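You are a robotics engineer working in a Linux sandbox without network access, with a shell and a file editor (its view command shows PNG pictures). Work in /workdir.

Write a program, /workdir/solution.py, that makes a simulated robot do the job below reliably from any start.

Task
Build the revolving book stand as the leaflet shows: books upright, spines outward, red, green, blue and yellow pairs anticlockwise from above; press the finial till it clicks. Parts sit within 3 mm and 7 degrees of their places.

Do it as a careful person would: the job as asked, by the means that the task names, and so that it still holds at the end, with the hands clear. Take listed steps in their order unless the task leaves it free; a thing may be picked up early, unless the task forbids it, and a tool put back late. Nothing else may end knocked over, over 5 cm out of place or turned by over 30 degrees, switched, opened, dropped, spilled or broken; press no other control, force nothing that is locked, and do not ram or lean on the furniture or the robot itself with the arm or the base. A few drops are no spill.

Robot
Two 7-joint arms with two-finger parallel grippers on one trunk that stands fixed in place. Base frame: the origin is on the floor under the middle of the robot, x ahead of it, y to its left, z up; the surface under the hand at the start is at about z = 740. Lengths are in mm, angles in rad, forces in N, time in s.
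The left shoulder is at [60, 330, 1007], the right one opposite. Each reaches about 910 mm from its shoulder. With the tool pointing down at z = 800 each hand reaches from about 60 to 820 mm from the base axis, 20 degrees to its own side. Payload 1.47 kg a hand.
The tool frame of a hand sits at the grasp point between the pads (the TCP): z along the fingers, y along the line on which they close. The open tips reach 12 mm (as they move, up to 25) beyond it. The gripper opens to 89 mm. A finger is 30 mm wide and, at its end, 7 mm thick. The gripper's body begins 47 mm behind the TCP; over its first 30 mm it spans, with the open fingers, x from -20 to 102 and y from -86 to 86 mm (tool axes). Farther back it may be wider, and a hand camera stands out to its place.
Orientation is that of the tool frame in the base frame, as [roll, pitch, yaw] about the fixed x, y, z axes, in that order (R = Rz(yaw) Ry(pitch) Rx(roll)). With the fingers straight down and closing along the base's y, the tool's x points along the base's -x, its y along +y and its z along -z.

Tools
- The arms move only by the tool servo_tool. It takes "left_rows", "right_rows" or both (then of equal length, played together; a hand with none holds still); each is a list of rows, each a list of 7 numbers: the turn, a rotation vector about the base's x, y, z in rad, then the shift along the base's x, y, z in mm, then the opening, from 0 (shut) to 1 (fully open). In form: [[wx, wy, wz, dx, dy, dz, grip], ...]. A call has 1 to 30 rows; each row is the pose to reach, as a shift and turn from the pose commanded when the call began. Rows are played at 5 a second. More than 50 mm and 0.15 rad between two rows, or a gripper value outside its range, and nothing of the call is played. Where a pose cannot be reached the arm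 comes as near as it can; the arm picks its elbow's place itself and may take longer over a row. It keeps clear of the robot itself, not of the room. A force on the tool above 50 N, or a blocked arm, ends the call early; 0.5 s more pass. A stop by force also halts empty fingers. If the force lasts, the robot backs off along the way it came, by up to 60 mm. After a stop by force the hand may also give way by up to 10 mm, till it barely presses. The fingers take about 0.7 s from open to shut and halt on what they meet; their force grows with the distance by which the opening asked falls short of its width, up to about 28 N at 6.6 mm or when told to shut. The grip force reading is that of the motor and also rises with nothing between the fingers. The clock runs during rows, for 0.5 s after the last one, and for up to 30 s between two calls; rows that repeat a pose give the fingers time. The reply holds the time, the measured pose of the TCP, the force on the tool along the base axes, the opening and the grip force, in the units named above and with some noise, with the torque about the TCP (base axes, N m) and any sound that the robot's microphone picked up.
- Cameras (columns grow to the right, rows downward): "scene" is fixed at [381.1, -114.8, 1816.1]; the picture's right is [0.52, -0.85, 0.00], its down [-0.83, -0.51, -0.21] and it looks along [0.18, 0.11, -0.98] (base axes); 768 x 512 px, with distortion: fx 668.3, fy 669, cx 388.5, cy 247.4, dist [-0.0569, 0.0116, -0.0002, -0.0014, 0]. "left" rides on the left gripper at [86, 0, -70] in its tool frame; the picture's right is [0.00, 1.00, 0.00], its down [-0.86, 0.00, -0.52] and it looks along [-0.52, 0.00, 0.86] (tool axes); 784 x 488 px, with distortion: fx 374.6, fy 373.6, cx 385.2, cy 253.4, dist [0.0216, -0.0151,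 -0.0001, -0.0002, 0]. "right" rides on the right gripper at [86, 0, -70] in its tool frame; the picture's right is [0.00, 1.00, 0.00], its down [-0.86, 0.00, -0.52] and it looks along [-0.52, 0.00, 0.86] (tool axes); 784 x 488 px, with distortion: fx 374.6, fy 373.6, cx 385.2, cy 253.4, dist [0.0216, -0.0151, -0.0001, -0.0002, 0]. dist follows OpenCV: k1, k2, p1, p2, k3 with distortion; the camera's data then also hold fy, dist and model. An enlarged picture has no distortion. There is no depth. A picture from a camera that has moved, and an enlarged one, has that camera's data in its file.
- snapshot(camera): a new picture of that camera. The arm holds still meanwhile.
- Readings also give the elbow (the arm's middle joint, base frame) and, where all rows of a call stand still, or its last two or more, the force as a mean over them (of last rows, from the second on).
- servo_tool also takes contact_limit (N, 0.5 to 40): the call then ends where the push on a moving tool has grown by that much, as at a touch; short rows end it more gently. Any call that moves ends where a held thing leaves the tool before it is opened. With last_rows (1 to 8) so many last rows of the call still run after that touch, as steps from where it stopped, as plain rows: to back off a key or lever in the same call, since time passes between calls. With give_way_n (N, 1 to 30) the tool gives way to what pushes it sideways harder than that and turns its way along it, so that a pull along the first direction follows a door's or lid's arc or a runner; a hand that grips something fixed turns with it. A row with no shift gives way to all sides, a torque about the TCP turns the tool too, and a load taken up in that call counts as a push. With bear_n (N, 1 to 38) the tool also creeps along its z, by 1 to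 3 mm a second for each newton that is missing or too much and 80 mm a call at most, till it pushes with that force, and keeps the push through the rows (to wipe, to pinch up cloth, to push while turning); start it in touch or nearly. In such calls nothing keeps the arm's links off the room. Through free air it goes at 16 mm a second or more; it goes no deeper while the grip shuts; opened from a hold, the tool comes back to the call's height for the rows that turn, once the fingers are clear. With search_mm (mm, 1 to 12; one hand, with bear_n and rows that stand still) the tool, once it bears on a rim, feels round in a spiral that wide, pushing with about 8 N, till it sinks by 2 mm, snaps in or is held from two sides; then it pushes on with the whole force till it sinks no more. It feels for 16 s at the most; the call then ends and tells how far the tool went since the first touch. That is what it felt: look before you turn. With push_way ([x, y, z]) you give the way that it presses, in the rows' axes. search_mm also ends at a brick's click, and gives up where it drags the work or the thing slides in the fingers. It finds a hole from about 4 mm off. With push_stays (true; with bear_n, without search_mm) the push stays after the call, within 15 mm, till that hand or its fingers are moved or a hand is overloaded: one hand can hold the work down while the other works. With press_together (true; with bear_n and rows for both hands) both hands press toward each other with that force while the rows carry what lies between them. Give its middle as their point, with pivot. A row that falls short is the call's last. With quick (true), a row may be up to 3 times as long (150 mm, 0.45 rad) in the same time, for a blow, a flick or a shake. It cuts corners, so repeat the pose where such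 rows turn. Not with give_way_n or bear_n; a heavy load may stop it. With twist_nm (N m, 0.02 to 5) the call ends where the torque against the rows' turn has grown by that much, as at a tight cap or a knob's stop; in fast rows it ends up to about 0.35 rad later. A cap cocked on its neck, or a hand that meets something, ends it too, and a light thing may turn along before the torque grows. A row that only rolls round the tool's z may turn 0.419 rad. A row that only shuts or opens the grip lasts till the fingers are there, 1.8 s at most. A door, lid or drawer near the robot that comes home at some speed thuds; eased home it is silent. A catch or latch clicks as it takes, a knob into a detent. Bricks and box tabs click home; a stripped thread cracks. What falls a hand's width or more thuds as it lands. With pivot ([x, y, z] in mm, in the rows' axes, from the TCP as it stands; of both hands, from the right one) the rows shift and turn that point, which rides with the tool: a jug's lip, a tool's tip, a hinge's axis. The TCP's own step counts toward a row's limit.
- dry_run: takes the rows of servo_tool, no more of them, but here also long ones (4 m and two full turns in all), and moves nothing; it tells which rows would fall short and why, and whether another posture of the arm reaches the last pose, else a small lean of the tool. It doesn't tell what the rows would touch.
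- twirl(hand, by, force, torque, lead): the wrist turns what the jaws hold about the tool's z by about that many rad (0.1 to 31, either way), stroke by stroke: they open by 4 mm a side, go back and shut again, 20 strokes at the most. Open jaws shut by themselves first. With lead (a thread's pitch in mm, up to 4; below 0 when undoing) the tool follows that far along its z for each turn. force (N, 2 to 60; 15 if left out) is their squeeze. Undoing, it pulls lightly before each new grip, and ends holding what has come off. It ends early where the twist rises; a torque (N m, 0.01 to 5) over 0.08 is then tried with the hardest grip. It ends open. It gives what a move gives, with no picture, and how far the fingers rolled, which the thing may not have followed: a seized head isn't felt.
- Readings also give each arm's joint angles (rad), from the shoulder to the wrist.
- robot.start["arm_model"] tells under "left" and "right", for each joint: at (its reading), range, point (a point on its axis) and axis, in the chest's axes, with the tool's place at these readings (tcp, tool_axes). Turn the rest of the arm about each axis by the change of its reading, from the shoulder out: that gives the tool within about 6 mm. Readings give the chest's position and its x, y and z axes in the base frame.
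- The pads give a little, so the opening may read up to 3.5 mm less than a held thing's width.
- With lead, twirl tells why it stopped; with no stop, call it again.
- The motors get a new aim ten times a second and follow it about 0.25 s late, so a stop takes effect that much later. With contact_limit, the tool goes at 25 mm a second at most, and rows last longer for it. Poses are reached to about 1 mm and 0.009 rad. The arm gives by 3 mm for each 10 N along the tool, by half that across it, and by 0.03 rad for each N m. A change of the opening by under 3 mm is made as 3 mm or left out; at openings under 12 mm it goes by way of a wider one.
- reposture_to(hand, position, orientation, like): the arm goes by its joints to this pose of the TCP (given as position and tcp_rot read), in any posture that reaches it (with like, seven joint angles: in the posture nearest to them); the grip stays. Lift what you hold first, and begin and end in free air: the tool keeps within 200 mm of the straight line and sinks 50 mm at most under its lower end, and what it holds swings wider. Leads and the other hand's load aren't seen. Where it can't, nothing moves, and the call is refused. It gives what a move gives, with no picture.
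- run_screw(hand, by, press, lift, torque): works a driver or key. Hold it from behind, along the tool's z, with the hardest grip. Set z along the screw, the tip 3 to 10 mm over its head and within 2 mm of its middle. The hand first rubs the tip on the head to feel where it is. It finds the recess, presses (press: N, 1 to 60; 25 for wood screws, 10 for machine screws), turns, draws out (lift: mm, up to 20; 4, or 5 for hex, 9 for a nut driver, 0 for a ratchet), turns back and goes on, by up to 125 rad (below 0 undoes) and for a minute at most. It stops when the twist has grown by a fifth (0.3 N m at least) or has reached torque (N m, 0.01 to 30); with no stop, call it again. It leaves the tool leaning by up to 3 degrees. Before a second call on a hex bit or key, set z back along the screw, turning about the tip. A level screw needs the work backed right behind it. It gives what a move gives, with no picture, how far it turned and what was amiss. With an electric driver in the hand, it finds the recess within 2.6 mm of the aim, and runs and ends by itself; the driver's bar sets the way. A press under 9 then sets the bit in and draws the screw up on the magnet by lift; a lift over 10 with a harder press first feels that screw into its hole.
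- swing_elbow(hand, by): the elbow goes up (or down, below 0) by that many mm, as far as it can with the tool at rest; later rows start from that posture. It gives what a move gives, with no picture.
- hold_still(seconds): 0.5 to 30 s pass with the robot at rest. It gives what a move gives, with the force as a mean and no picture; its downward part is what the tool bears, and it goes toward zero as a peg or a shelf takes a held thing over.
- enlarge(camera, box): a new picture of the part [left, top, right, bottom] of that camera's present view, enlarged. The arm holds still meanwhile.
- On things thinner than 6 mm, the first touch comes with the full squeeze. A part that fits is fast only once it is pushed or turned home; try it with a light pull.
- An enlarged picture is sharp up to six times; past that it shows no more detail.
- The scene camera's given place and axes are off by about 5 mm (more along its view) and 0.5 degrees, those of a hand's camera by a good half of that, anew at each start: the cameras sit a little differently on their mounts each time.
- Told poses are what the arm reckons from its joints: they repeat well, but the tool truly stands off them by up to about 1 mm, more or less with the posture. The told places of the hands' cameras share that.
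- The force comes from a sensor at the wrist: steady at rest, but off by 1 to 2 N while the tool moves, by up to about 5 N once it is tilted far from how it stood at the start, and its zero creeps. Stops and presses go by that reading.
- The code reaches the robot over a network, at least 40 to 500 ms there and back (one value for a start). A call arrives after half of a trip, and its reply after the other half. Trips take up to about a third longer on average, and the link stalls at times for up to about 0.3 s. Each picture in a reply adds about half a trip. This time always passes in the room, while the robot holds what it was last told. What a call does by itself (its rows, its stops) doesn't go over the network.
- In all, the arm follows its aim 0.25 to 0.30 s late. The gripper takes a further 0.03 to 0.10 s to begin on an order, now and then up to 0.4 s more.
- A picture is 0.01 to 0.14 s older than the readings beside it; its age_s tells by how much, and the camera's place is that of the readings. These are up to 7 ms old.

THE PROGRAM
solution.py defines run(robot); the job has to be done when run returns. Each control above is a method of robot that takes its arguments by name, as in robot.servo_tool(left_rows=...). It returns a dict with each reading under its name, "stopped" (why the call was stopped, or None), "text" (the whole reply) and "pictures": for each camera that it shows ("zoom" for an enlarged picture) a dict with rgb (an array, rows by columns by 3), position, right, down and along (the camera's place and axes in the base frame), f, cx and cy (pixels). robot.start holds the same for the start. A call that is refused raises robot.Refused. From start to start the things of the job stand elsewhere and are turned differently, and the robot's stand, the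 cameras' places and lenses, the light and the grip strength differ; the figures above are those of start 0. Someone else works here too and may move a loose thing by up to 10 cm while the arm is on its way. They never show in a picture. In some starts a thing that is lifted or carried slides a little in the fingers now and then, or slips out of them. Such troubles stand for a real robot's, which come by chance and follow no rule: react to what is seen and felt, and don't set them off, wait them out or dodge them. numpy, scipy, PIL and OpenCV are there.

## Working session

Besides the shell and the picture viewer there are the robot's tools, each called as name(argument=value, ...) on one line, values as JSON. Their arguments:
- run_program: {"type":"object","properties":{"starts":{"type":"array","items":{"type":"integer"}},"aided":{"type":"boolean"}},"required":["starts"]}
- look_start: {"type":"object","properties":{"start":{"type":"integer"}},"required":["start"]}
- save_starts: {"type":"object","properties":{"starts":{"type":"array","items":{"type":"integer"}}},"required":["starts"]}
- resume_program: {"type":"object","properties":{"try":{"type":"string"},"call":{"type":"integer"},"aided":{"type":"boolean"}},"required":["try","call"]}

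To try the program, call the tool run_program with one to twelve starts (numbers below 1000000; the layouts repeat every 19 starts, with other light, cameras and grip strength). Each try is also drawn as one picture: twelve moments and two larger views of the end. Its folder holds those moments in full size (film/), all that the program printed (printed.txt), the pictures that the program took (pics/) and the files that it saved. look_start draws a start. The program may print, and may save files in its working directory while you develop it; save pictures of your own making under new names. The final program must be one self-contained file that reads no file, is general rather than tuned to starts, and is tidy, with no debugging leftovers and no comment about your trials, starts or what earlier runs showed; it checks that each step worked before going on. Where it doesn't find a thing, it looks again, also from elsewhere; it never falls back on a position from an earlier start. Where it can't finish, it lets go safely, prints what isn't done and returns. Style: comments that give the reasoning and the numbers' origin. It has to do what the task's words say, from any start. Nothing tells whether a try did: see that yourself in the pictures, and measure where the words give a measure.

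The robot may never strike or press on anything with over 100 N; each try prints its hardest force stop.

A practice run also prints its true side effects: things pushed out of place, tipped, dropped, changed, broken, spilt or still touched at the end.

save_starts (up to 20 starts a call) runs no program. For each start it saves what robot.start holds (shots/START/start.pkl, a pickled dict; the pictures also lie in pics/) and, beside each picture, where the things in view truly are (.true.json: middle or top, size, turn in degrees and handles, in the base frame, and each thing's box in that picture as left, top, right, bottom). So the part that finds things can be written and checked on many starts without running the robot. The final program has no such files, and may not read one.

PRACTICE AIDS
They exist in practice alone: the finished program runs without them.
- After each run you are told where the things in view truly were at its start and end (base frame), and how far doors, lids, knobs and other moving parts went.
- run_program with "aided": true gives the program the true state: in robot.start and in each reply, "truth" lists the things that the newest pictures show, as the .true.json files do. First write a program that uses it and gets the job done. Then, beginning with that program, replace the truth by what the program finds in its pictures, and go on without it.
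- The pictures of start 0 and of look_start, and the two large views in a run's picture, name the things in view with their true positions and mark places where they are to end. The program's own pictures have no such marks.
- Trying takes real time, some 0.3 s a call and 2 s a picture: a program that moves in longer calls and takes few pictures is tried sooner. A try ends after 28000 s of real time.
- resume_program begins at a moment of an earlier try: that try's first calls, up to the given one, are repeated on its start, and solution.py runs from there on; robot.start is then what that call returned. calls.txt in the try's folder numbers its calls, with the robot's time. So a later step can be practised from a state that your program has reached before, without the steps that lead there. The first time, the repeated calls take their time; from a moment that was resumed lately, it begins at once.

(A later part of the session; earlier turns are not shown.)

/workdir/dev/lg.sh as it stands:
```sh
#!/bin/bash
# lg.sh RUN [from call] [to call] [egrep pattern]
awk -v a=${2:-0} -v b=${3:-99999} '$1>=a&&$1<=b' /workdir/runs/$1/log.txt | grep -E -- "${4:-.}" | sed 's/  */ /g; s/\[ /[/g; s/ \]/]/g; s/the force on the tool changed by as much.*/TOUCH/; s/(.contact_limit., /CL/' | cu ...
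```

run_program(starts=[31,32,33,34], aided=true)

```text
start 31: the program ran to its end; ended at 408 s after 172 calls; force stops 0; side effects: none; picture: runs/013_start31/film.png
truly, at the start (base frame, mm): weighted foot middle [602.0, -36.0, 818.0], turned 57.0 degrees; bearing ring middle [576.0, 130.0, 752.0], turned -56.0 degrees; lower deck middle [624.0, 293.0, 795.0], turned -92.0 degrees; top deck middle [458.0, 298.0, 759.0], turned -92.0 degrees; partition middle [406.0, 152.0, 792.0], turned -92.0 degrees; turned post middle [430.0, -191.0, 799.0], turned -90.0 degrees; miniature book middle [591.0, -260.0, 783.0], turned -75.0 degrees; miniature book middle [471.0, -303.0, 783.0], turned -168.0 degrees; partition middle [448.0, 150.0, 792.0], turned -92.0 degrees; turned post middle [430.0, -247.0, 799.0], turned -90.0 degrees; miniature book middle [478.0, -198.0, 783.0], turned 89.0 degrees; miniature book middle [369.0, -328.0, 775.0], turned 174.0 degrees; partition middle [490.0, 149.0, 792.0], turned -92.0 degrees; turned post middle [430.0, -303.0, 799.0], turned -90.0 degrees; miniature book middle [591.0, -314.0, 783.0], turned 101.0 degrees; miniature book middle [605.0, -188.0, 783.0], turned -92.0 degrees
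truly, at the end (base frame, mm): weighted foot middle [485.0, -18.0, 818.0], turned 58.0 degrees; bearing ring middle [576.0, 130.0, 752.0], turned -56.0 degrees; lower deck middle [624.0, 293.0, 795.0], turned -92.0 degrees; top deck middle [458.0, 298.0, 759.0], turned -92.0 degrees; partition middle [406.0, 152.0, 792.0], turned -92.0 degrees; turned post middle [430.0, -191.0, 799.0], turned -90.0 degrees; miniature book middle [591.0, -260.0, 783.0], turned -75.0 degrees; miniature book middle [471.0, -303.0, 783.0], turned -168.0 degrees; partition middle [448.0, 150.0, 792.0], turned -92.0 degrees; turned post middle [430.0, -247.0, 799.0], turned -90.0 degrees; miniature book middle [478.0, -198.0, 783.0], turned 89.0 degrees; miniature book middle [369.0, -328.0, 775.0], turned 174.0 degrees; partition middle [490.0, 149.0, 792.0], turned -92.0 degrees; turned post middle [430.0, -303.0, 799.0], turned -90.0 degrees; miniature book middle [591.0, -314.0, 783.0], turned 101.0 degrees; miniature book middle [605.0, -188.0, 783.0], turned -92.0 degrees
the bearing ring, attempt 1: there is no room for the fingers round the bearing ring
the bearing ring, attempt 2: there is no room for the fingers round the bearing ring
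the bearing ring, attempt 3: there is no room for the fingers round the bearing ring
the bearing ring, attempt 4: there is no room for the fingers round the bearing ring
the bearing ring, attempt 5: there is no room for the fingers round the bearing ring
the bearing ring, attempt 6: there is no room for the fingers round the bearing ring
the bearing ring, attempt 7: there is no room for the fingers round the bearing ring
the bearing ring, attempt 8: there is no room for the fingers round the bearing ring
Not done: the bearing ring, the lower deck, partition 1, partition 2, partition 3, partition 4, setting up the right camera, post 1, post 2, post 3, post 4, red book 1, red book 2, green book 1, green book 2, blue book 1, blue book 2, yellow book 1, yellow book 2, checking yellow book 2, checking yellow book 1, checking blue book 2, checking blue book 1, checking green book 2, checking green book 1, checking red book 2, checking red book 1, the top deck, the finial

start 32: the program ran to its end; ended at 411 s after 228 calls; force stops 0; side effects: none; picture: runs/013_start32/film.png
truly, at the start (base frame, mm): weighted foot middle [550.0, -133.0, 818.0], turned 36.0 degrees; bearing ring middle [652.0, 14.0, 752.0], turned 97.0 degrees; lower deck middle [668.0, 193.0, 795.0], turned -90.0 degrees; top deck middle [502.0, 193.0, 759.0], turned -90.0 degrees; partition middle [455.0, 45.0, 792.0], turned -90.0 degrees; turned post middle [477.0, -291.0, 799.0], turned -90.0 degrees; miniature book middle [652.0, -347.0, 783.0], turned -87.0 degrees; miniature book middle [745.0, -426.0, 775.0], turned -161.0 degrees; partition middle [497.0, 45.0, 792.0], turned -90.0 degrees; turned post middle [477.0, -347.0, 799.0], turned -90.0 degrees;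 miniature book middle [525.0, -291.0, 783.0], turned -42.0 degrees; miniature book middle [610.0, -431.0, 783.0], turned -67.0 degrees; partition middle [539.0, 45.0, 792.0], turned -90.0 degrees; turned post middle [476.0, -403.0, 799.0], turned -90.0 degrees; miniature book middle [522.0, -458.0, 783.0], turned 77.0 degrees; miniature book middle [652.0, -289.0, 783.0], turned -92.0 degrees
truly, at the end (base frame, mm): weighted foot middle [477.0, -119.0, 818.0], turned 33.0 degrees; bearing ring middle [477.0, -119.0, 762.0], turned 89.0 degrees; lower deck middle [477.0, -119.0, 813.0], turned -90.0 degrees; top deck middle [502.0, 193.0, 759.0], turned -90.0 degrees; partition middle [521.0, -133.0, 816.0], turned 0.0 degrees; turned post middle [477.0, -291.0, 799.0], turned -90.0 degrees; miniature book middle [652.0, -347.0, 783.0], turned -87.0 degrees; miniature book middle [745.0, -426.0, 775.0], turned -161.0 degrees; partition middle [491.0, -76.0, 816.0], turned 91.0 degrees; turned post middle [477.0, -347.0, 799.0], turned -90.0 degrees; miniature book middle [525.0, -291.0, 783.0], turned -42.0 degrees; miniature book middle [610.0, -431.0, 783.0], turned -67.0 degrees; partition middle [538.0, 45.0, 792.0], turned -90.0 degrees; turned post middle [476.0, -403.0, 799.0], turned -90.0 degrees; miniature book middle [522.0, -458.0, 783.0], turned 77.0 degrees; miniature book middle [652.0, -289.0, 783.0], turned -92.0 degrees
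the lower deck, attempt 1: the foot is not where it was
partition 3, attempt 1: the partition is not where it was seen
partition 3, attempt 2: the left arm fell short of its aim
partition 3, attempt 3: the left arm fell short of its aim
partition 3, attempt 4: the left arm fell short of its aim
partition 3, attempt 5: the left arm fell short of its aim
partition 3, attempt 6: the left arm fell short of its aim
partition 3, attempt 7: the left arm fell short of its aim
partition 3, attempt 8: the left arm fell short of its aim
Not done: partition 3, partition 4, setting up the right camera, post 1, post 2, post 3, post 4, red book 1, red book 2, green book 1, green book 2, blue book 1, blue book 2, yellow book 1, yellow book 2, checking yellow book 2, checking yellow book 1, checking blue book 2, checking blue book 1, checking green book 2, checking green book 1, checking red book 2, checking red book 1, the top deck, the finial
clearing the left hand: the left arm fell short of its aim

start 33: the program ran to its end; ended at 1034 s after 527 calls; force stops 0; side effects: none; picture: runs/013_start33/film.png
truly, at the start (base frame, mm): weighted foot middle [476.0, -157.0, 818.0], turned 88.0 degrees; bearing ring middle [568.0, 13.0, 752.0], turned 88.0 degrees; lower deck middle [568.0, 193.0, 795.0], turned -90.0 degrees; top deck middle [402.0, 193.0, 759.0], turned -90.0 degrees; partition middle [355.0, 45.0, 792.0], turned -90.0 degrees; turned post middle [380.0, -291.0, 799.0], turned -90.0 degrees; miniature book middle [553.0, -330.0, 783.0], turned 101.0 degrees; miniature book middle [354.0, -539.0, 775.0], turned -159.0 degrees; partition middle [397.0, 45.0, 792.0], turned -90.0 degrees; turned post middle [380.0, -347.0, 799.0],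 turned -90.0 degrees; miniature book middle [463.0, -288.0, 783.0], turned -94.0 degrees; miniature book middle [645.0, -452.0, 775.0], turned 7.0 degrees; partition middle [439.0, 45.0, 792.0], turned -90.0 degrees; turned post middle [380.0, -403.0, 799.0], turned -90.0 degrees; miniature book middle [502.0, -467.0, 783.0], turned -90.0 degrees; miniature book middle [555.0, -288.0, 783.0], turned -92.0 degrees
truly, at the end (base frame, mm): weighted foot middle [459.0, -129.0, 818.0], turned 84.0 degrees; lower deck middle [460.0, -128.0, 813.0], turned -97.0 degrees; top deck middle [402.0, 193.0, 759.0], turned -90.0 degrees; partition middle [418.0, -110.0, 816.0], turned -7.0 degrees; turned post middle [532.0, -71.0, 821.0], turned -164.0 degrees; miniature book middle [553.0, -330.0, 783.0], turned 101.0 degrees; miniature book middle [354.0, -539.0, 775.0], turned -159.0 degrees; partition middle [478.0, -87.0, 816.0], turned 83.0 degrees; turned post middle [388.0, -185.0, 822.0], turned 105.0 degrees; miniature book middle [463.0, -288.0, 783.0], turned -94.0 degrees; miniature book middle [645.0, -452.0, 775.0], turned 7.0 degrees; partition middle [501.0, -149.0, 816.0], turned -7.0 degrees; turned post middle [421.0, -342.0, 794.0], turned -161.0 degrees; miniature book middle [502.0, -467.0, 783.0], turned -90.0 degrees; miniature book middle [555.0, -288.0, 783.0], turned -92.0 degrees; partition middle [442.0, -169.0, 816.0], turned -97.0 degrees
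post 4, attempt 1: no post is in sight
post 4, attempt 2: the post slipped out of the fingers
post 4, attempt 3: the post is not where it was seen
post 4, attempt 4: no post is in sight
post 4, attempt 5: there is no room for the fingers round the post
post 4, attempt 6: there is no room for the fingers round the post
post 4, attempt 7: there is no room for the fingers round the post
post 4, attempt 8: there is no room for the fingers round the post
Not done: post 4, red book 1, red book 2, green book 1, green book 2, blue book 1, blue book 2, yellow book 1, yellow book 2, checking yellow book 2, checking yellow book 1, checking blue book 2, checking blue book 1, checking green book 2, checking green book 1, checking red book 2, checking red book 1, the top deck, the finial

start 34: the program ran to its end; ended at 1534 s after 729 calls; force stops 0; side effects: none; picture: runs/013_start34/film.png
truly, at the start (base frame, mm): weighted foot middle [532.0, -87.0, 818.0], turned -48.0 degrees; bearing ring middle [540.0, 116.0, 752.0], turned -92.0 degrees; lower deck middle [568.0, 263.0, 795.0], turned -92.0 degrees; top deck middle [402.0, 268.0, 759.0], turned -92.0 degrees; partition middle [350.0, 122.0, 792.0], turned -92.0 degrees; turned post middle [380.0, -241.0, 799.0], turned -90.0 degrees; miniature book middle [555.0, -296.0, 783.0], turned -87.0 degrees; miniature book middle [318.0, -340.0, 775.0], turned 165.0 degrees; partition middle [392.0, 120.0, 792.0], turned -92.0 degrees; turned post middle [380.0, -297.0, 799.0], turned -90.0 degrees; miniature book middle [463.0, -238.0, 783.0], turned -94.0 degrees; partition middle [434.0, 119.0, 792.0], turned -92.0 degrees; turned post middle [380.0, -353.0, 799.0], turned -90.0 degrees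; miniature book middle [463.0, -412.0, 783.0], turned -88.0 degrees; miniature book middle [555.0, -238.0, 783.0], turned -92.0 degrees; partition middle [476.0, 118.0, 792.0], turned -92.0 degrees
truly, at the end (base frame, mm): weighted foot middle [520.0, -69.0, 818.0], turned -47.0 degrees; lower deck middle [520.0, -68.0, 813.0], turned -87.0 degrees; top deck middle [402.0, 268.0, 759.0], turned -92.0 degrees; partition middle [529.0, -24.0, 816.0], turned 93.0 degrees; turned post middle [452.0, -7.0, 822.0], turned 25.0 degrees; miniature book middle [478.0, -109.0, 816.0], turned -87.0 degrees; miniature book middle [476.0, -78.0, 816.0], turned -87.0 degrees; partition middle [564.0, -80.0, 815.0], turned 3.0 degrees; turned post middle [459.0, -136.0, 821.0], turned 70.0 degrees; miniature book middle [560.0, -112.0, 816.0], turned 3.0 degrees; miniature book middle [530.0, -113.0, 816.0], turned 3.0 degrees; partition middle [476.0, -57.0, 816.0], turned 3.0 degrees; turned post middle [588.0, -130.0, 821.0], turned 25.0 degrees; miniature book middle [639.0, -22.0, 765.0], turned 92.0 degrees; miniature book middle [565.0, -58.0, 816.0], turned 93.0 degrees; partition middle [509.0, -113.0, 815.0], turned -87.0 degrees
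partition 1, attempt 1: the partition does not sit in its place
red book 1, attempt 1: the red book slipped out of the fingers
blue book 2, attempt 1: the blue book does not stand on the deck
blue book 2, attempt 2: no blue book is in sight
blue book 2, attempt 3: no blue book is in sight
blue book 2, attempt 4: no blue book is in sight
blue book 2, attempt 5: no blue book is in sight
blue book 2, attempt 6: no blue book is in sight
blue book 2, attempt 7: the book is not where it was seen
blue book 2, attempt 8: the book is not where it was seen
Not done: blue book 2, yellow book 1, yellow book 2, checking yellow book 2, checking yellow book 1, checking blue book 2, checking blue book 1, checking green book 2, checking green book 1, checking red book 2, checking red book 1, the top deck, the finial
```

```bash
cd /workdir && W=330 dev/lg.sh 013_start31 0 75 'PRINT|RESTOCK|PICK|STEP' | head -20; W=200 dev/lg.sh 013_start31 50 60 'fit#' | head -20; cat dev/ov.py | head -30; cat dev/ck.py
```

```text
0 0 STEP looking the kit over
13 25 RESTOCK missing [('post', None)] 2228 post [428. -297. 743.] -0; post [427. -241. 746.] -0; post [426. -188. 751.] -0; yellow book [509. -241. 745.] -180; red book [467. -299. 745.] 102; green book [364. -330. 740.] 83; yellow book [574. -434. 736.] -152; red book [587. -257. 740.] -165; blue book [589. -311. 740.] 8; gree
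23 60 RESTOCK missing [] 2228 finial [662. 122. 758.] -117 up [-0.99 -0. -0.11]; bearing ring [577. 130. 745.] -0; partition [407. 151. 748.] 88; partition [532. 147. 746.] 89; partition [449. 150. 747.] 88; partition [491. 149. 746.] 88; top deck [458. 297. 745.] -2; lower deck [624. 293. 744.] -2; foot [604. -36. 737.] 0
33 106 RESTOCK missing [] 2228 finial [664. 121. 759.] -116 up [-1. 0. -0.06]; bearing ring [576. 131. 748.] -0; partition [406. 152. 748.] 88; partition [532. 148. 748.] 88; partition [448. 151. 748.] 88; partition [490. 150. 748.] 88; top deck [458. 299. 748.] -2; lower deck [623. 294. 748.] -2; foot [602. -35. 740.] 0
33 106 STEP the foot
37 121 PICK foot [602.03 -35.3 740.] yaw 0.00 lean [-0. 0.] up [0. -0. 1.] bottom 740.00 grasp [602.03 -35.3 869.77] yaw -90.00 lean [0. -0.] w 8.00 room 15.00 cost 0.00 set 0.00
53 150 STEP the bearing ring
58 156 PICK bearing ring [576.22 130.86 748.] yaw -0.00 lean [0. -0.] up [-0. 0. 1.] bottom 748.00
58 156 PRINT the bearing ring, attempt 1: there is no room for the fingers round the bearing ring
67 171 RESTOCK missing [('post', None)] 2228 finial [662. 122. 761.] -117 up [-0.99 -0. -0.13]; bearing ring [576. 131. 748.] -0; partition [406. 152. 748.] 88; partition [532. 148. 748.] 88; partition [448. 151. 748.] 89; partition [490. 149. 748.] 88; top deck [458. 299. 748.] -2; lower deck [623. 294. 748.] -2; foot [538. -40
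73 191 PICK bearing ring [576.4 131.01 748.] yaw -0.00 lean [-0. -0.] up [0. 0. 1.] bottom 748.00
73 191 PRINT the bearing ring, attempt 2: there is no room for the fingers round the bearing ring
55 153 fit#102 bearing ring [18] s=0.96 [576.27 130.47 747.49] yaw -0.00 lean [0.04 -0.02] step [0.18 -0.53 -0.07] [-0.01 -0.02 0.]
57 156 fit#103 bearing ring [19] s=0.98 [576.17 130.66 747.55] yaw -0.00 lean [0.02 -0.03] step [-0.1 0.19 0.06] [0. -0.01 -0.]
58 156 fit#104 partition [20] s=0.91 [531.24 147.93 747.1] yaw 89.07 lean [-0.17 -0.17] step [-0.65 1.01 -1.17] [0.02 -0.09 1.17]
"""ov.py RUN cols size fit[:viewpos]...  (or vN for a plain view) -> dev/a.png"""
from off import *
D=Dump(sys.argv[1]); out=[];lab=[]; size=int(sys.argv[3])
for a in sys.argv[4:]:
    if a[0]=='v': v=D.view(int(a[1:])); out.append(cv2.resize(v.rgb,None,fx=size/488,fy=size/488,interpolation=cv2.INTER_AREA)); lab.append(a); continue
    f=D.fits[int(a.split(':')[0])]; vs=f['views'] if ':' not in a else [f['views'][int(a.split(':')[1])]]
    for i in vs: out.append(crop(D.view(i),SH[f['shape']],Pose(*f['pose']),size)); lab.append('%s v%d %.2f'%(a,i,f['support']))
mont(out,'/workdir/dev/a.png',int(sys.argv[2]),1,lab)
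"""loads a checkpoint offline"""
from off import *
import types,io
m=types.ModuleType('_ck'); sys.modules['_ck']=m
for c in (Job,Hand,View,Pose,Thing): setattr(m,c.__name__,c)
def _vset(s,d):
    s.__dict__.update(d); s.rgb=cv2.imdecode(d['rgb'],1); s.smooth=cv2.GaussianBlur(s.rgb.astype(np.float32),(0,0),0.9); s.masks={}
View.__setstate__=_vset
class U(pickle.Unpickler):
    def persistent_load(s,i): return None if i=='robot' else SH[i]
def ck(p): return U(open('/workdir/runs/'+p,'rb')).load()[0]
```

```bash
cd /workdir && W=200 dev/lg.sh 013_start32 160 200 '^[0-9]+ [0-9]+ +(\.|PRINT|STEP|PICK)' | head -44
```

```text
161 332 . l ser 5 [44.8 1.2 -64.4] -> [497.2, 46.2, 881.0] F [0.2, 0.0, 0.4] o 16.80 j357 [0.47 -0.16 -0.87] 
162 332 PICK partition [497.49 45.63 747.9] yaw 90.46 lean [0. 0.] up [-0. 0. 1.] bottom 748.00 grasp [497.49 45.63 835.51] yaw 90.46 lean [-0. -0.] w 5.00 room 15.00 cost 0.00 set 0.00
163 334 . l ser 2 [0. -0.5 -12.] -> [498.0, 45.7, 869.4] F [0.2, 0.0, 0.7] o 16.80 j357 [0.46 -0.18 -0.86] 
164 336 . l ser 7 [-0.1 -0. -34.] CL5) -> [496.9, 45.2, 835.6] F [0.1, 0.3, 0.6] o 16.80 j357 [0.45 -0.22 -0.84] 
165 337 . l ser 1 [0. 0. 0.] -> [497.6, 46.5, 835.8] F [0.1, 0.7, 0.4] o 4.80 j357 [0.44 -0.22 -0.84] 
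167 339 . l ser 4 [0. 0. 25.] -> [497.7, 45.6, 860.6] F [0.3, 0.0, 0.0] o 4.80 j357 [0.46 -0.19 -0.86] 
168 341 . l ser 4 [0. 0. 92.9] -> [497.4, 45.9, 953.4] F [0.2, 0.3, 0.3] o 4.80 j357 [0.48 -0.11 -0.91] 
169 346 . l ser 20 [-0.7 -5.6 14.5] -> [497.0, 40.2, 967.9] F [0.3, 0.3, 0.3] o 4.80 j357 [0.24 -0.04 1.79] 
170 348 . l ser 8 [-5.2 -115.5 3.] -> [491.6, -76.1, 971.2] F [0.3, 0.0, 0.0] o 4.80 j357 [0.25 -0.11 2.4] 
173 351 . l ser 5 [1. 3.9 -85.] -> [492.5, -71.1, 886.0] F [0.3, 0.2, 0.4] o 4.80 j357 [0.28 -0.15 2.43] 
176 353 . l ser 2 [-0.9 -4.2 -14.9] -> [491.7, -75.6, 871.1] F [0.2, 0.2, 0.5] o 4.80 j357 [0.27 -0.16 2.44] 
177 355 . l ser 6 [0. 0. -7.1] CL4.0) -> [492.1, -76.0, 868.7] F [0.2, 0.0, 1.2] o 4.80 j357 [0.27 -0.16 2.44] {'stopped': "stopped in row 5 (left hand): TOUCH
178 356 . l ser 2 [0. 0. 3.3] -> [492.0, -76.0, 871.5] F [0.4, 0.2, 0.5] o 4.80 j357 [0.27 -0.15 2.44] 
179 357 . l ser 2 [-0.3 0.2 -0.9] -> [491.7, -75.7, 871.0] F [-0.2, -0.1, 0.3] o 4.80 j357 [0.27 -0.15 2.44] 
180 358 . l ser 1 [-0.2 -0. 0.] -> [491.4, -75.5, 870.7] F [-0.2, 0.1, 0.1] o 4.80 j357 [0.27 -0.15 2.44] 
181 360 . l ser 5 [0. 0. -6.7] CL4.0) -> [491.3, -75.5, 864.1] F [0.0, 0.0, 0.4] o 4.80 j357 [0.27 -0.16 2.44] 
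182 362 . l ser 6 [0. 0. -8.1] CL4.0) -> [491.4, -75.8, 858.7] F [0.4, 0.2, 1.3] o 4.80 j357 [0.27 -0.16 2.44] {'stopped': "stopped in row 6 (left hand): TOUCH
183 363 . l ser 1 [0. 0. 0.] -> [491.3, -75.8, 858.7] F [0.0, 0.4, 0.8] o 16.80 j357 [0.27 -0.16 2.44] 
184 364 . l ser 3 [0. 0. 87.4] -> [490.8, -75.7, 946.4] F [0.1, 0.6, 0.4] o 16.80 j357 [0.27 -0.12 2.42] 
185 364 STEP partition 3
186 370 . l ser 20 [-100. -189.2 -0.1] -> [391.1, -264.9, 945.4] F [-0.1, 0.6, 0.4] o 14.00 j357 [0.67 -0.53 0.09] 
187 372 . l ser 6 [-18.3 -21.9 -0.] -> [372.9, -286.8, 945.5] F [-0.1, 0.0, 0.7] o 14.00 j357 [0.69 -0.57 -0.31] 
188 372 PRINT partition 3, attempt 1: the partition is not where it was seen
189 375 . l ser 14 [-89.9 -4.1 14.] -> [303.0, -289.3, 956.7] F [0.1, 0.1, 0.7] o 0.00 j357 [0.92 -0.69 -1.28] 
190 376 . l ser 4 [-20. -1.5 3.3] -> [303.3, -289.4, 956.9] F [0.0, 0.1, 0.4] o 0.00 j357 [0.92 -0.69 -1.28] 
190 376 PRINT partition 3, attempt 2: the left arm fell short of its aim
191 377 . l ser 2 [-0.5 1.3 63.1] -> [303.0, -288.8, 1019.9] F [0.2, 0.5, 0.8] o 0.00 j357 [0.87 -0.68 -1.37] 
193 379 . l ser 2 [-0. -0. 0.] -> [302.8, -288.4, 1019.6] F [0.2, 0.5, 0.0] o 0.00 j357 [0.87 -0.68 -1.37] 
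194 380 . l ser 12 [-62. 63.5 -59.9] -> [289.7, -275.7, 1007.8] F [0.1, 0.1, 0.7] o 0.00 j357 [0.95 -0.66 -1.53] 
195 381 . l ser 8 [-48.9 51.1 -47.8] -> [289.7, -275.7, 1007.6] F [0.3, 0.1, 0.4] o 0.00 j357 [0.95 -0.66 -1.53] 
195 381 PRINT partition 3, attempt 3: the left arm fell short of its aim
196 382 . l ser 1 [0. 0. 12.4] -> [289.3, -275.2, 1019.5] F [0.1, 0.7, -0.1] o 0.00 j357 [0.95 -0.65 -1.54] 
198 383 . l ser 2 [0. 0. 0.] -> [289.3, -275.1, 1019.6] F [0.1, 0.3, 0.6] o 0.00 j357 [0.95 -0.65 -1.54] 
199 384 . l ser 6 [-89.9 0.8 -59.9] -> [287.9, -275.2, 1018.5] F [0.3, 0.4, 0.6] o 0.00 j357 [0.95 -0.65 -1.54] 
200 385 . l ser 6 [-88.2 0.4 -58.5] -> [287.9, -275.3, 1018.5] F [0.2, 0.3, 0.5] o 0.00 j357 [0.95 -0.65 -1.54] 
200 385 PRINT partition 3, attempt 4: the left arm fell short of its aim
```

```bash
cd /workdir && W=420 dev/lg.sh 013_start32 0 160 'PRINT|RESTOCK|STEP'; W=200 dev/lg.sh 013_start32 20 125 'fit#.*partition' | head -40; sed -i 's/(Job,Hand,View,Pose,Thing)/(Job,Hand,View,Pose,Thing,Grasp)/' dev/ck.py
```

```text
0 0 STEP looking the kit over
11 22 RESTOCK missing [] 2228 post [476. -460. 753.] 0; post [476. -349. 753.] 0; post [477. -293. 753.] 0; post [476. -404. 753.] 0; yellow book [560. -347. 751.] -179; blue book [521. -459. 751.] -13; yellow book [581. -531. 744.] -175; green book [610. -432. 750.] -156; red book [652. -347. 753.] -178; green book [526. -292. 750.] -131; blue book [653. -290. 753.] 177; red book [744. -426. 745.] 109
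21 58 RESTOCK missing [] 2228 finial [663. 78. 750.] -57 up [-0.99 -0. -0.11]; bearing ring [652. 14. 744.] -0; partition [540. 45. 745.] 90; partition [439. -318. 750.] 90; partition [497. 45. 745.] 90; partition [455. 45. 745.] 90; top deck [502. 194. 743.] 0; lower deck [669. 194. 741.] 0; foot [550. -134. 738.] 0
31 102 RESTOCK missing [] 2228 finial [663. 78. 752.] -61 up [-0.99 -0. -0.14]; bearing ring [653. 14. 748.] -0; partition [540. 45. 748.] 90; partition [440. -320. 751.] 90; partition [498. 45. 748.] 90; partition [455. 45. 748.] 90; top deck [502. 193. 746.] 0; lower deck [669. 194. 745.] 0; foot [551. -134. 741.] 0
31 102 STEP the foot
51 153 STEP the bearing ring
76 188 STEP the lower deck
90 210 PRINT the lower deck, attempt 1: the foot is not where it was
108 246 RESTOCK missing [] 2228 foot [478. -119. 740.] -0; finial [663. 78. 752.] -61 up [-0.99 -0. -0.14]; bearing ring [478. -118. 758.] 0; partition [540. 45. 748.] 90; partition [440. -320. 751.] 90; partition [498. 45. 748.] 90; partition [455. 45. 748.] 90; top deck [502. 193. 746.] 0; lower deck [668. 195. 748.] 0; post [476. -460. 753.] 0; post [476. -349. 753.] 0; post [477. -293. 753.] 0; post [476. -404. 7
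136 297 STEP partition 1
158 326 STEP partition 2
21 58 fit#35 partition [6, 7, 8, 9] s=0.74 [454.78 44.97 744.96] yaw 89.81 lean [0.36 0.17] step [-0.36 -1.07 -3.04] [0.35 0.18 1.81]
21 58 fit#36 partition [6, 7, 8, 9] s=0.75 [497.34 44.96 744.7] yaw 89.74 lean [-0.02 0.41] step [-0.23 0.16 -3.3] [-0.02 0.41 1.74]
21 58 fit#37 partition [6, 7, 8, 9] s=0.63 [580.98 44.84 746.66] yaw 90.52 lean [-0.26 -0.11] step [-0.77 0.7 -1.34] [-0.26 -0.11 2.52]
21 58 fit#38 partition [6, 7, 8, 9] s=0.67 [539.52 45.15 744.74] yaw 89.55 lean [-0.12 0.25] step [-0.15 0.07 -3.26] [-0.13 0.25 1.55]
21 58 fit#39 partition [6, 7, 8, 9] s=0.77 [439.29 -317.74 749.83] yaw 89.52 lean [-0.59 0.04] step [-1.72 0.11 1.83] [-0.59 0.03 1.52]
21 58 fit#40 partition [6, 7, 8, 9] s=0.65 [439.61 -266.61 749.08] yaw 89.62 lean [-0.53 -0.22] step [-1.77 -0.26 1.08] [-0.53 -0.23 1.62]
31 102 fit#67 partition [6, 7, 8, 9] s=0.77 [455.34 44.62 747.84] yaw 89.85 lean [0.29 0.04] step [-0.46 -0.49 2.88] [-0.06 -0.13 0.04]
31 102 fit#68 partition [6, 7, 8, 9] s=0.73 [497.61 44.55 747.77] yaw 90.01 lean [0.09 0.36] step [-0.48 -0.35 3.07] [0.11 -0.06 0.27]
31 102 fit#69 partition [6, 7, 8, 9] s=0.76 [440.25 -319.7 750.93] yaw 89.58 lean [-0.71 0.07] step [-1.92 -0.9 1.08] [-0.11 0.03 0.06]
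31 102 fit#70 partition [6, 7, 8, 9] s=0.71 [539.75 44.81 747.69] yaw 89.96 lean [0.08 0.21] step [-0.39 -0.4 2.95] [0.2 -0.04 0.41]
```

```bash
cd /workdir && cat src/14_view.py src/16_find.py
```

```text
# ---------------------------------------------------------------------------------------------
# Pictures, and fitting a shape's edges to them.
# ---------------------------------------------------------------------------------------------

# Ranges of hue (degrees) and saturation, and the least brightness, sampled from the kit. Pale wood
# loses its colour in glare; only its brightness then tells it from the grey tray.
COLOURS = {
    "wood": [(14, 33, 0.33, 1, 25)], "pale": [(31, 64, 0.25, 0.6, 80), (31, 64, 0.1, 0.6, 200)],
    "brass": [(33, 60, 0.55, 1, 30)], "white": [(-40, 320, 0, 0.24, 175)],
    "felt": [(75, 195, 0.05, 0.42, 12)], "red": [(-30, 13, 0.36, 1, 35)],
    "green": [(85, 170, 0.38, 1, 25)], "blue": [(200, 255, 0.3, 1, 25)],
    "yellow": [(38, 66, 0.42, 1, 60)]}
PAIRS = ("red", "green", "blue", "yellow")
FELT_TINT = np.array([0.833, 1.0, 0.85])


class View:
    """One picture of a hand camera, freed of lens distortion."""

    def __init__(self, picture, hand):
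        self.hand, self.tool = hand, hand.pose
        self.fingers = finger_boxes(hand.opening)
        self.load = [hand.thing.at(hand.thing.pose)] if hand.thing else []
        # The camera's data count from a pixel's corner, OpenCV from its middle.
        self.K = np.array([[picture["f"], 0, picture["cx"] - 0.5],
                           [0, picture.get("fy", picture["f"]), picture["cy"] - 0.5], [0, 0, 1]])
        self.rgb = np.ascontiguousarray(picture["rgb"], np.uint8)
        self.size = self.rgb.shape[1::-1]
        if picture.get("dist") is not None:
            maps = cv2.initUndistortRectifyMap(self.K, np.array(picture["dist"], float), None, self.K,
                                               self.size, cv2.CV_32FC1)
            self.rgb = cv2.remap(self.rgb, *maps, cv2.INTER_CUBIC, borderMode=cv2.BORDER_REPLICATE)
        self.smooth = cv2.GaussianBlur(self.rgb.astype(np.float32), (0, 0), 0.9)
        u, _, v = np.linalg.svd(np.array([picture[k] for k in ("right", "down", "along")], float).T)
        self.told = Pose(picture["position"], u @ v)
        self.masks = {}

    @property
    def camera(self):
        return self.told @ self.hand.mount

    def project(self, points):
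        q = self.camera.inverse()(np.atleast_2d(points)) @ self.K.T
        return q[:, :2] / np.maximum(q[:, 2:], 1.0)

    def sees(self, points, screens=()):
        """Which points lie in the picture, hidden neither by the fingers nor by other things."""
        pixels = self.project(points)
        seen = (pixels > 3).all(1) & (pixels < np.subtract(self.size, 4)).all(1)
        for pose, boxes in [(self.tool, self.fingers)] + [(t.pose, t.shape.boxes) for t in screens]:
            back = pose.inverse()
            seen &= ~behind_boxes(back(points), back(self.camera.p), boxes)
        return seen

    def clear_of(self, screens):
        """Where the picture shows neither the fingers nor these things."""
        mask = np.ones(self.size[::-1], np.uint8)
        for pose, boxes in [(self.tool, self.fingers)] + [(t.pose, t.shape.boxes) for t in screens]:
            for low, high in boxes:
                corners = self.project(pose(box_corners((np.add(low, -3), np.add(high, 3)))))
                cv2.fillConvexPoly(mask, cv2.convexHull(np.clip(corners, -9999, 9999).astype(np.int32)), 0)
        return mask.astype(np.float32)

    def felt_balance(self):
        """Channel gains that give the table's felt its usual tint, undoing the colour cast."""
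        r, g, b = self.smooth.transpose(2, 0, 1)
        felt = np.median(self.smooth[(g > 1.06 * r) & (g > b) & (g < 1.7 * r)], axis=0)
        return np.clip(np.nan_to_num(FELT_TINT * felt[1] / felt, nan=1.0), 0.8, 1.25)

    def mask(self, name):
        if name not in self.masks:
            self.masks[name] = self.segment(name)
        return self.masks[name]

    def segment(self, name):
        """Where the picture shows a colour; "dark" is a hole or slot in wood. "paper" is no mask
        but the log of the weakest channel, in which paper outshines any cover in the same light."""
        if name == "paper":
            return np.log(self.smooth.min(2) + 10)
        if name == "dark":
            red = self.smooth[..., 0]
            around = cv2.morphologyEx(red, cv2.MORPH_CLOSE, np.ones((25, 25), np.uint8))
            return (red < 0.5 * around).astype(np.float32)
        balanced = (self.smooth * self.hand.balance).astype(np.float32)
        hue, saturation, value = cv2.split(cv2.cvtColor(balanced, cv2.COLOR_RGB2HSV))
        hue = (hue + 40) % 360 - 40
        return np.float32(np.any([(hue >= h0) & (hue <= h1) & (saturation >= s0) & (saturation <= s1)
                                  & (value >= darkest) for h0, h1, s0, s1, darkest in COLOURS[name]], axis=0))

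    def shows(self, name, points, screens=()):
        """The colour mask at those points that are in sight."""
        u, v = np.round(self.project(points)[self.sees(points, screens)]).astype(int).T
        return self.mask(name)[v, u]

    def edges_across(self, pixels, normals, reach):
        """Offsets and strengths (0 to 1) of the six clearest edges along each normal."""
        steps = np.arange(-reach - 1, reach + 1.01, 0.5)
        along = np.c_[normals[:, 1], -normals[:, 0]]
        lanes = []
        for aside in (-1.5, 0, 1.5):
            at = ((pixels + aside * along)[:, None] + steps[:, None] * normals[:, None]).astype(np.float32)
            lanes.append(cv2.remap(self.smooth, at[..., 0], at[..., 1], cv2.INTER_CUBIC,
                                   borderMode=cv2.BORDER_REPLICATE))
        mean = sum(lanes) / 3
        slope = np.linalg.norm(mean[:, 2:] - mean[:, :-2], axis=2)
        askew = np.linalg.norm(lanes[2] - lanes[0], axis=2)[:, 2:-2] / 3
        before, here, after = slope[:, :-2], slope[:, 1:-1], slope[:, 2:]
        # Grain alone gives slopes of about 2 grey levels a pixel; edges that run askew count less.
        clear = np.maximum(here - 1.5 * askew - 1.5, 0) * (here >= before) * (here > after)
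        offsets = steps[2:-2] + 0.25 * (before - after) / np.minimum(before - 2 * here + after, -1e-3)
        best = np.argsort(-clear, axis=1)[:, :6]
        clear = np.take_along_axis(clear, best, 1)
        return np.take_along_axis(offsets, best, 1) * (clear > 0), clear / (clear + 4)


class Edges:
    """A shape's outline laid over one picture, with the picture's edges near each sample."""

    def __init__(self, shape, pose, view, spread, about, screens):
        samples = shape.outline(pose.inverse()(view.camera.p))
        screens = [*screens, *(load for load in view.load if load.shape.name != shape.name)]
        samples = samples[view.sees(pose(samples[:, :3]), screens)]
        self.view, self.points, self.directions = view, samples[:, :3], samples[:, 3:]
        self.pixels = view.project(pose(self.points))
        along = view.project(pose(self.points + 0.05 * self.directions)) - self.pixels
        self.normals = np.c_[-along[:, 1], along[:, 0]] / (np.hypot(*along.T)[:, None] + 1e-12)
        self.jacobian = np.stack([self.shift(nudged(pose, 1e-3 * axis, about)) * 1e3
                                  for axis in np.eye(6)], axis=1)
        # An edge is good to about 0.7 pixels, and the models to about 0.2 mm.
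        self.blur = np.full(len(samples), np.hypot(0.7, 0.2 * view.K[0, 0] / norm(pose.p - view.camera.p)))
        self.offsets = self.strengths = np.zeros((0, 6))
        if len(samples):
            reach = np.linalg.norm(self.jacobian * spread, axis=1).max() * 2.5 + 7 * self.blur[0]
            self.offsets, self.strengths = view.edges_across(self.pixels, self.normals, min(int(reach), 120))

    def shift(self, pose):
        return ((self.view.project(pose(self.points)) - self.pixels) * self.normals).sum(1)


class Fit:
    """The pose near `guess` at which a shape's outline lies best on the pictures' edges.

    `spread` tells how far off the guess may be (three shifts, three turns, in the shape's axes).
    A cloud of trial poses that shrinks round the best one gets past stray edges; least squares
    then finish. `met` tells which samples of the visible outline lie on an edge, and `support`
    their share: under 0.35 where the thing is not, 0.45 to 0.98 where it is."""

    DICE = np.random.default_rng(0)

    def __init__(self, shape, guess, views, spread, about=(0, 0, 0), screens=(), start=np.zeros(6)):
        spread, about = np.maximum(spread, 1e-6), np.array(about, float)
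        self.step, self.support, self.met = start.copy(), 0.0, np.zeros(0, bool)
        self.pose = nudged(guess, self.step, about)
        for share, slack in [(1, 1), (0.6, 1), (0.35, 1), (0.2, 1), (0.1, 1), (0, 3), (0, 2), (0, 1), (0, 1)]:
            self.edges = [Edges(shape, self.pose, view, share * spread, about, screens) for view in views]
            J, blur, offsets, strengths = (np.concatenate([getattr(e, name) for e in self.edges])
                                           for name in ("jacobian", "blur", "offsets", "strengths"))
            if len(J) < 15:
                return
            if share:
                trials = np.vstack([np.zeros(6), self.DICE.normal(size=(500, 6))]) * share * spread
                width = np.hypot(blur, 0.3 * share * np.linalg.norm(J * spread, axis=1))
                moved = (trials @ J.T / width).astype(np.float32)
                near = np.zeros_like(moved)
                for offset, strength in zip(np.float32(offsets.T / width), np.float32(strengths.T)):
                    near = np.maximum(near, strength / (1 + (moved - offset) ** 2))
                self.step += trials[np.argmax(near.mean(1) - 0.002 * (((self.step + trials) / spread) ** 2).sum(1))]
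            else:
                weights = strengths / (1 + (offsets / (slack * blur[:, None])) ** 2) ** 2
                self.matched = offsets[np.arange(len(J)), weights.argmax(1)]
                self.weight = weights.max(1) / blur ** 2
                normal = J.T @ (J * self.weight[:, None]) + np.diag(spread ** -2.0)
                self.step += np.linalg.solve(normal, J.T @ (self.weight * self.matched) - self.step / spread ** 2)
            self.pose = nudged(guess, self.step, about)
        self.met = ((abs(offsets) < 1.5 * blur[:, None]) & (strengths > 0.25)).any(1)
        self.support = float(self.met.mean())

    def traced(self):
        """The samples that met an edge in the one view, each moved exactly onto that edge."""
        edges = self.edges[0]
        across = edges.jacobian[:, :3]
        moved = edges.points + across * (self.matched / ((across ** 2).sum(1) + 1e-9))[:, None]
        return np.c_[moved, edges.directions][self.met & (abs(self.matched) < 1.5 * edges.blur)]


def best_fit(shape, guess, views, spread, about=(0, 0, 0), screens=()):
    """A fit can settle on a parallel edge, so a doubtful one is tried again from where it ended."""
    best = Fit(shape, guess, views, spread, about, screens)
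    for _ in range(3):
        if best.support > 0.9:
            break
        best = max(best, Fit(shape, guess, views, spread, about, screens, best.step), key=lambda f: f.support)
    return best


def calibrate(hand, fits):
    """Finds how the camera sits on its mount: only with the right mount do views of the deck
    from several headings and places agree. Returns the deck's pose and the misfit in pixels."""
    deck = upright(np.mean([fit.pose.p for fit in fits], axis=0), fits[0].pose.yaw)
    deck.p[2] = min((TABLE, TRAY, DECK_SEAT), key=lambda z: abs(z - deck.p[2]) - 5 * (z == TRAY))

    def misses(x):
        hand.mount = nudged(Pose(), x[:6])
        return np.concatenate([(fit.edges[0].shift(nudged(deck, x[6:])) - fit.matched) * np.sqrt(fit.weight)
                               for fit in fits])

    # The mount is told to 3 mm and 0.3 degrees; the deck lies level at a known height.
    spread = np.array([3, 3, 3, 0.005, 0.005, 0.005, 9, 9, 0.05, 0.001, 0.001, 0.1])
    x = np.zeros(12)
    for _ in range(4):
        miss = misses(x)
        J = np.stack([(misses(x + 1e-4 * axis) - miss) * 1e4 for axis in np.eye(12)], axis=1)
        x -= np.linalg.solve(J.T @ J + np.diag(spread ** -2.0), J.T @ miss + x / spread ** 2)
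    return nudged(deck, x[6:]), float(np.sqrt(np.mean(misses(x) ** 2)))
# ---------------------------------------------------------------------------------------------
# Finding things anywhere on the table. Colour masks are laid out as plans at the height of a
# part's top; only what truly lies at that height coincides in pictures from several places.
# ---------------------------------------------------------------------------------------------

class Plan:
    """A grid over the table, by default over all that the arms reach; rows run along x."""

    CELL = 1.5

    def __init__(self, views, screens=(), low=(190, -760), high=(950, 560)):
        self.views, self.low = views, np.array(low, float)
        self.clear = [view.clear_of(screens) for view in views]
        self.shape = tuple(((high - self.low) / self.CELL).astype(int))

    def place(self, cells):
        return self.low + self.CELL * np.asarray(cells)

    def stack(self, colour, heights):
        """For each view: where the colour shows at all these heights, and where that is in sight."""
        shown, seen = [], []
        for view, clear in zip(self.views, self.clear):
            both, camera, planes = np.dstack([view.mask(colour), clear]), view.camera, []
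            for z in heights:
                plane = np.c_[[0, self.CELL, 0], [self.CELL, 0, 0], at_height(self.low, z) - camera.p]
                planes.append(cv2.warpPerspective(both, view.K @ camera.R.T @ plane, self.shape[::-1],
                                                  flags=cv2.INTER_LINEAR | cv2.WARP_INVERSE_MAP))
            least = np.min(planes, axis=0)
            shown.append(least[..., 0] * least[..., 1])
            seen.append(least[..., 1])
        return np.array(shown), np.array(seen)

    def layer(self, colour, *heights):
        """The share of the views that show the colour; what only one view covers counts less."""
        shown, seen = self.stack(colour, heights)
        return shown.sum(0) / np.maximum(seen.sum(0), 1.7)

    def match(self, terms, radius, yaws=(0.0,)):
        """The best score and yaw in each cell. A term is a layer and a function of x and y in the
        part's frame that tells where the layer should be set and where it should not."""
        half = int(radius / self.CELL)
        x, y = np.mgrid[-half:half + 1, -half:half + 1] * self.CELL
        best, best_yaw = np.full(self.shape, -9.0, np.float32), np.zeros(self.shape)
        for yaw in yaws:
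            score, (c, s) = 0, (np.cos(yaw), np.sin(yaw))
            for layer, pattern in terms:
                inside, outside = pattern(c * x + s * y, c * y - s * x)
                kernel = (inside / inside.sum() - outside / outside.sum()) / len(terms)
                score = score + cv2.filter2D(layer, -1, kernel.astype(np.float32), borderType=cv2.BORDER_CONSTANT)
            best_yaw[score > best] = yaw
            best = np.maximum(best, score)
        return best, best_yaw

    def peaks(self, matches, least, apart, most):
        """The best scores with their poses; `matches` holds a match for each height of rest."""
        levels = list(matches)
        scores = np.array([matches[z][0] for z in levels])
        rows, columns = np.indices(self.shape)
        found = []
        while len(found) < most and scores.max() > least:
            level, i, j = np.unravel_index(scores.argmax(), scores.shape)
            place, yaw = at_height(self.place((i, j)), levels[level]), matches[levels[level]][1][i, j]
            found.append((float(scores.max()), upright(place, yaw)))
            scores[:, np.hypot(rows - i, columns - j) < apart / self.CELL] = -9
        return found


def disc(radius, gap, rim):
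    return lambda x, y: (np.hypot(x, y) < radius, abs(np.hypot(x, y) - radius - gap - rim / 2) < rim / 2)


def oblong(half_x, half_y, gap, rim):
    def pattern(x, y):
        out = np.maximum(abs(x) - half_x, abs(y) - half_y)
        return out < 0, (out > gap) & (out < gap + rim)
    return pattern


def corner_holes(x, y):
    return disc(4, 2, 3)(abs(x) - HOLE_AT, abs(y) - HOLE_AT)


def slots(x, y):
    four = [oblong(25, 2.5, 2, 4)(a - SLOT_AT[0], b - SLOT_AT[1]) for a, b in ((x, y), (y, -x), (-x, -y), (-y, x))]
    return np.any(four, axis=0)


def find_foot(plan):
    return plan.peaks({TABLE: plan.match([(plan.layer("wood", TABLE + 10), disc(68, 4, 9))], 84)}, 0.45, 80, 2)


def find_deck(plan, thickness, levels, marks):
    matches = {}
    for z in levels:
        dark = plan.layer("dark", z + thickness)
        terms = [(plan.layer("wood", z + thickness), oblong(74, 74, 3, 6))] + [(dark, mark) for mark in marks]
        matches[z] = plan.match(terms, 118, np.radians(np.arange(-45, 45, 2.5)))
    return plan.peaks(matches, 0.3, 100, 3)


def find_lower_deck(plan):
    return find_deck(plan, PLATE, [TRAY - 3, DECK_SEAT], [corner_holes, slots])


def find_top_deck(plan):
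    return find_deck(plan, TOP_PLATE, [TRAY - 3, POST_TIPS], [corner_holes])


def find_ring(plan):
    return plan.peaks({z: plan.match([(plan.layer("brass", z + RING_HEIGHT), disc(17, 3, 4))], 26)
                       for z in (TABLE, TRAY, TABLE + FOOT_HEIGHT)}, 0.35, 25, 4)


def find_finial(plan):
    return plan.peaks({z: plan.match([(plan.layer("brass", z + 11), disc(11, 9, 5))], 27)
                       for z in (TABLE, TRAY)}, 0.25, 25, 8)


def find_partitions(plan):
    layer = plan.layer("pale", *(TRAY + np.array([15, 40, 65, 87])))
    return plan.peaks({TRAY: plan.match([(layer, oblong(25, 2.3, 3, 6))], 38, np.radians(np.arange(0, 180, 4)))},
                      0.35, 30, 6)


def find_posts(plan):
    layer = plan.layer("wood", *(TRAY + np.array([16, 35, 55, 75, 90])))
    return plan.peaks({TRAY + 2: plan.match([(layer, disc(5, 5, 6))], 18)}, 0.4, 25, 6)


def find_books(plan):
    return plan.peaks({z: plan.match([(plan.layer("white", z + 69), oblong(22, 9.5, 1.5, 4))], 34,
                                     np.radians(np.arange(0, 180, 5))) for z in (TABLE, TRAY)}, 0.4, 24, 12)


def odds_map(view, thing, others):
    """1 where the picture shows a thing's colours, 0 where it does not, 0.5 where that tells nothing:
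    behind or on known things, outside the picture, and in patches too wide to be this thing."""
    odds = 0.5 - 0.5 * view.clear_of(others)
    across = 1.7 * np.median(thing.shape.size) * view.K[0, 0] / (view.camera.p[2] - TABLE)
    for colour in thing.colours:
        mask = view.mask(colour)
        wide = cv2.morphologyEx(mask, cv2.MORPH_OPEN, np.ones((int(across) | 1,) * 2, np.uint8))
        unclaimed = view.clear_of([other for other in others if colour in other.colours]) * (1 - wide)
        odds = np.maximum(odds, mask * (0.5 + 0.5 * unclaimed))
    return np.pad(cv2.GaussianBlur(odds, (0, 0), 2)[1:-1, 1:-1], 1, constant_values=0.5)


def find_fallen(thing, views, others):
    """Poses of a thing that may lie anyhow: it has to fit inside its colour's patch in every
    view. Random poses are tried in the space where the patches meet, and the best are bred on."""
    maps = [odds_map(view, thing, others) for view in views]

    def odds(points):
        cells = (np.clip(view.project(points) + 0.5, 0, np.subtract(view.size, 1)).astype(int).T for view in views)
        votes = np.array([odds[v, u] - 0.5 for odds, (u, v) in zip(maps, cells)])
        return votes.sum(0) / (abs(votes).sum(0) + 0.25) - (points[:, 2] < TABLE - 1)

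    def rate(middles, turns):
        points = middles[:, None] + body @ turns.transpose(0, 2, 1)
        return odds(points.reshape(-1, 3)).reshape(len(middles), -1).mean(1)

    half = thing.shape.size / 2 * ((0.6, 0.6, 1) if isinstance(thing.shape, Turned) else 1) - 1
    body = grid(*[np.linspace(-h, h, int(h / 9) + 2) for h in half])
    space = grid(range(190, 950, 6), range(-760, 560, 6), TABLE + np.array([4, 12, 22, 34, 47, 65, 90, 125]))
    seeds = space[odds(space) > 0.45]
    if not len(seeds):
        return []
    dice, count = Fit.DICE, 6000
    squarely = Rotation.create_group("O").as_matrix()[dice.integers(24, size=count)]
    turns = turn(dice.normal(size=(count, 3)) * dice.random((count, 1)) ** 2) @ turn(
        UP * dice.uniform(0, 2 * PI, (count, 1))) @ squarely
    middles = seeds[dice.integers(len(seeds), size=count)]
    scores, found = rate(middles, turns), []
    for _ in range(12):
        middle, R = middles[scores.argmax()], turns[scores.argmax()]
        # Later picks are steered toward other places.
        scores[scores.argmax()] = -9
        scores -= 0.04 * (np.linalg.norm(middles - middle, axis=1) < 40)
        for size in (1, 0.8, 0.6, 0.4, 0.3, 0.2, 0.1):
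            steps = np.vstack([np.zeros(6), dice.normal(size=(200, 6))]) * size
            brood = middle + 7 * steps[:, :3], turn(0.25 * steps[:, 3:]) @ R
            rated = rate(*brood)
            middle, R = (trials[rated.argmax()] for trials in brood)
        if rated.max() > 0.3:
            found.append((0.4 + 0.2 * rated.max(), Pose(middle - R @ thing.shape.middle, R)))
    return found


def shown_on(thing, name, points, views, screens):
    """The mean of a mask over those of a thing's own points that are in sight; NaN if few are."""
    shown = np.concatenate([view.shows(name, thing.pose(points), [thing, *screens]) for view in views])
    return shown.mean() if len(shown) > 5 else np.nan


def cover_of(book, views, screens):
    covers = grid(np.linspace(-20, 20, 9), (-11.7, 11.7), (20, 35, 45, 55, 62, 69.5))
    share, cover = max((np.nan_to_num(shown_on(book, name, covers, views, screens)), name) for name in PAIRS)
    return cover if share > 0.2 else None


def spine_evidence(book, views, screens):
    """Above zero if the +x end is the spine: that end is bound in the covers' colour, while the
    other shows the pages. Both are sampled equally far from the pages' middle at x = -1.1."""
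    end = np.vstack([grid((23.6, 24.4, 25.2), np.linspace(-6, 6, 7), (69.7 if book.pose.R[2, 2] > 0 else 0.3,)),
                     grid((26.3,), np.linspace(-6, 6, 5), (5, 31, 39, 65))])
    spine, fore = (shown_on(book, book.cover, end * (side, 1, 1) - (1.1, 0, 0), views, screens) for side in (1, -1))
    return np.nan_to_num(spine, nan=0.4) - np.nan_to_num(fore, nan=0.4)


def label_is_low(book, views, screens):
    """The label is 0.8 to 1.3 lighter than the spine, on the scale of the "paper" map."""
    low, middle, high = (shown_on(book, "paper", grid((25.2,), np.linspace(-6, 6, 5), z + np.linspace(-4, 4, 4)),
                                  views, screens) for z in (18, 35, 52))
    return low > middle + 0.35 and low > high + 0.35


def lying_finial(middle, yaw):
    """The finial on its side; `middle` is on the surface."""
    return upright(middle, yaw) @ Pose([-14, 0, 12.4], turn([0, PI / 2 + FINIAL_DROOP, 0]))


def bare_felt(plan, foot=None):
    """For each cell, how far it is to anything but bare felt, were the foot taken away."""
    felt = np.uint8(cv2.medianBlur(plan.stack("felt", [TABLE])[0].max(0), 5) > 0.5)
    if foot:
        felt[np.linalg.norm(plan.place(np.dstack(np.indices(plan.shape))) - foot.pose.p[:2], axis=2) < 75] = 1
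    return cv2.distanceTransform(np.pad(felt[1:-1, 1:-1], 1), cv2.DIST_L2, 5) * plan.CELL


def leaflet_foot(x, y):
    out = np.maximum(-x, abs(y) - 211)
    return (out < 0) & (x < 50), (out > 3) & (out < 20) & (x < 50)


def fixtures(plan):
    """Points on the leaflet's board, which rises at about 58 degrees, and on the rims of the two
    trays. Each of the three leaves an oblong gap of its own size in the felt."""
    covered = -plan.stack("felt", [TABLE])[0].max(0)
    board = [(0.62 * z, y, z) for y, z in grid(range(-210, 211, 10), range(0, 290, 10))]
    kinds = [(leaflet_foot, board)]
    for x, y in ((173, 147), (137, 125)):
        kinds.append((oblong(x, y, 2, 8), box_edges(((2 - x, 2 - y, 8), (x - 2, y - 2, 18)), 5)[:, :3]))
    return np.vstack([np.zeros((1, 3))] + [
        pose(points) for pattern, points in kinds for _, pose in plan.peaks(
            {TABLE: plan.match([(covered, pattern)], 242, np.radians(np.arange(-21, 22, 1.5)))}, 0.5, 100, 1)])
```

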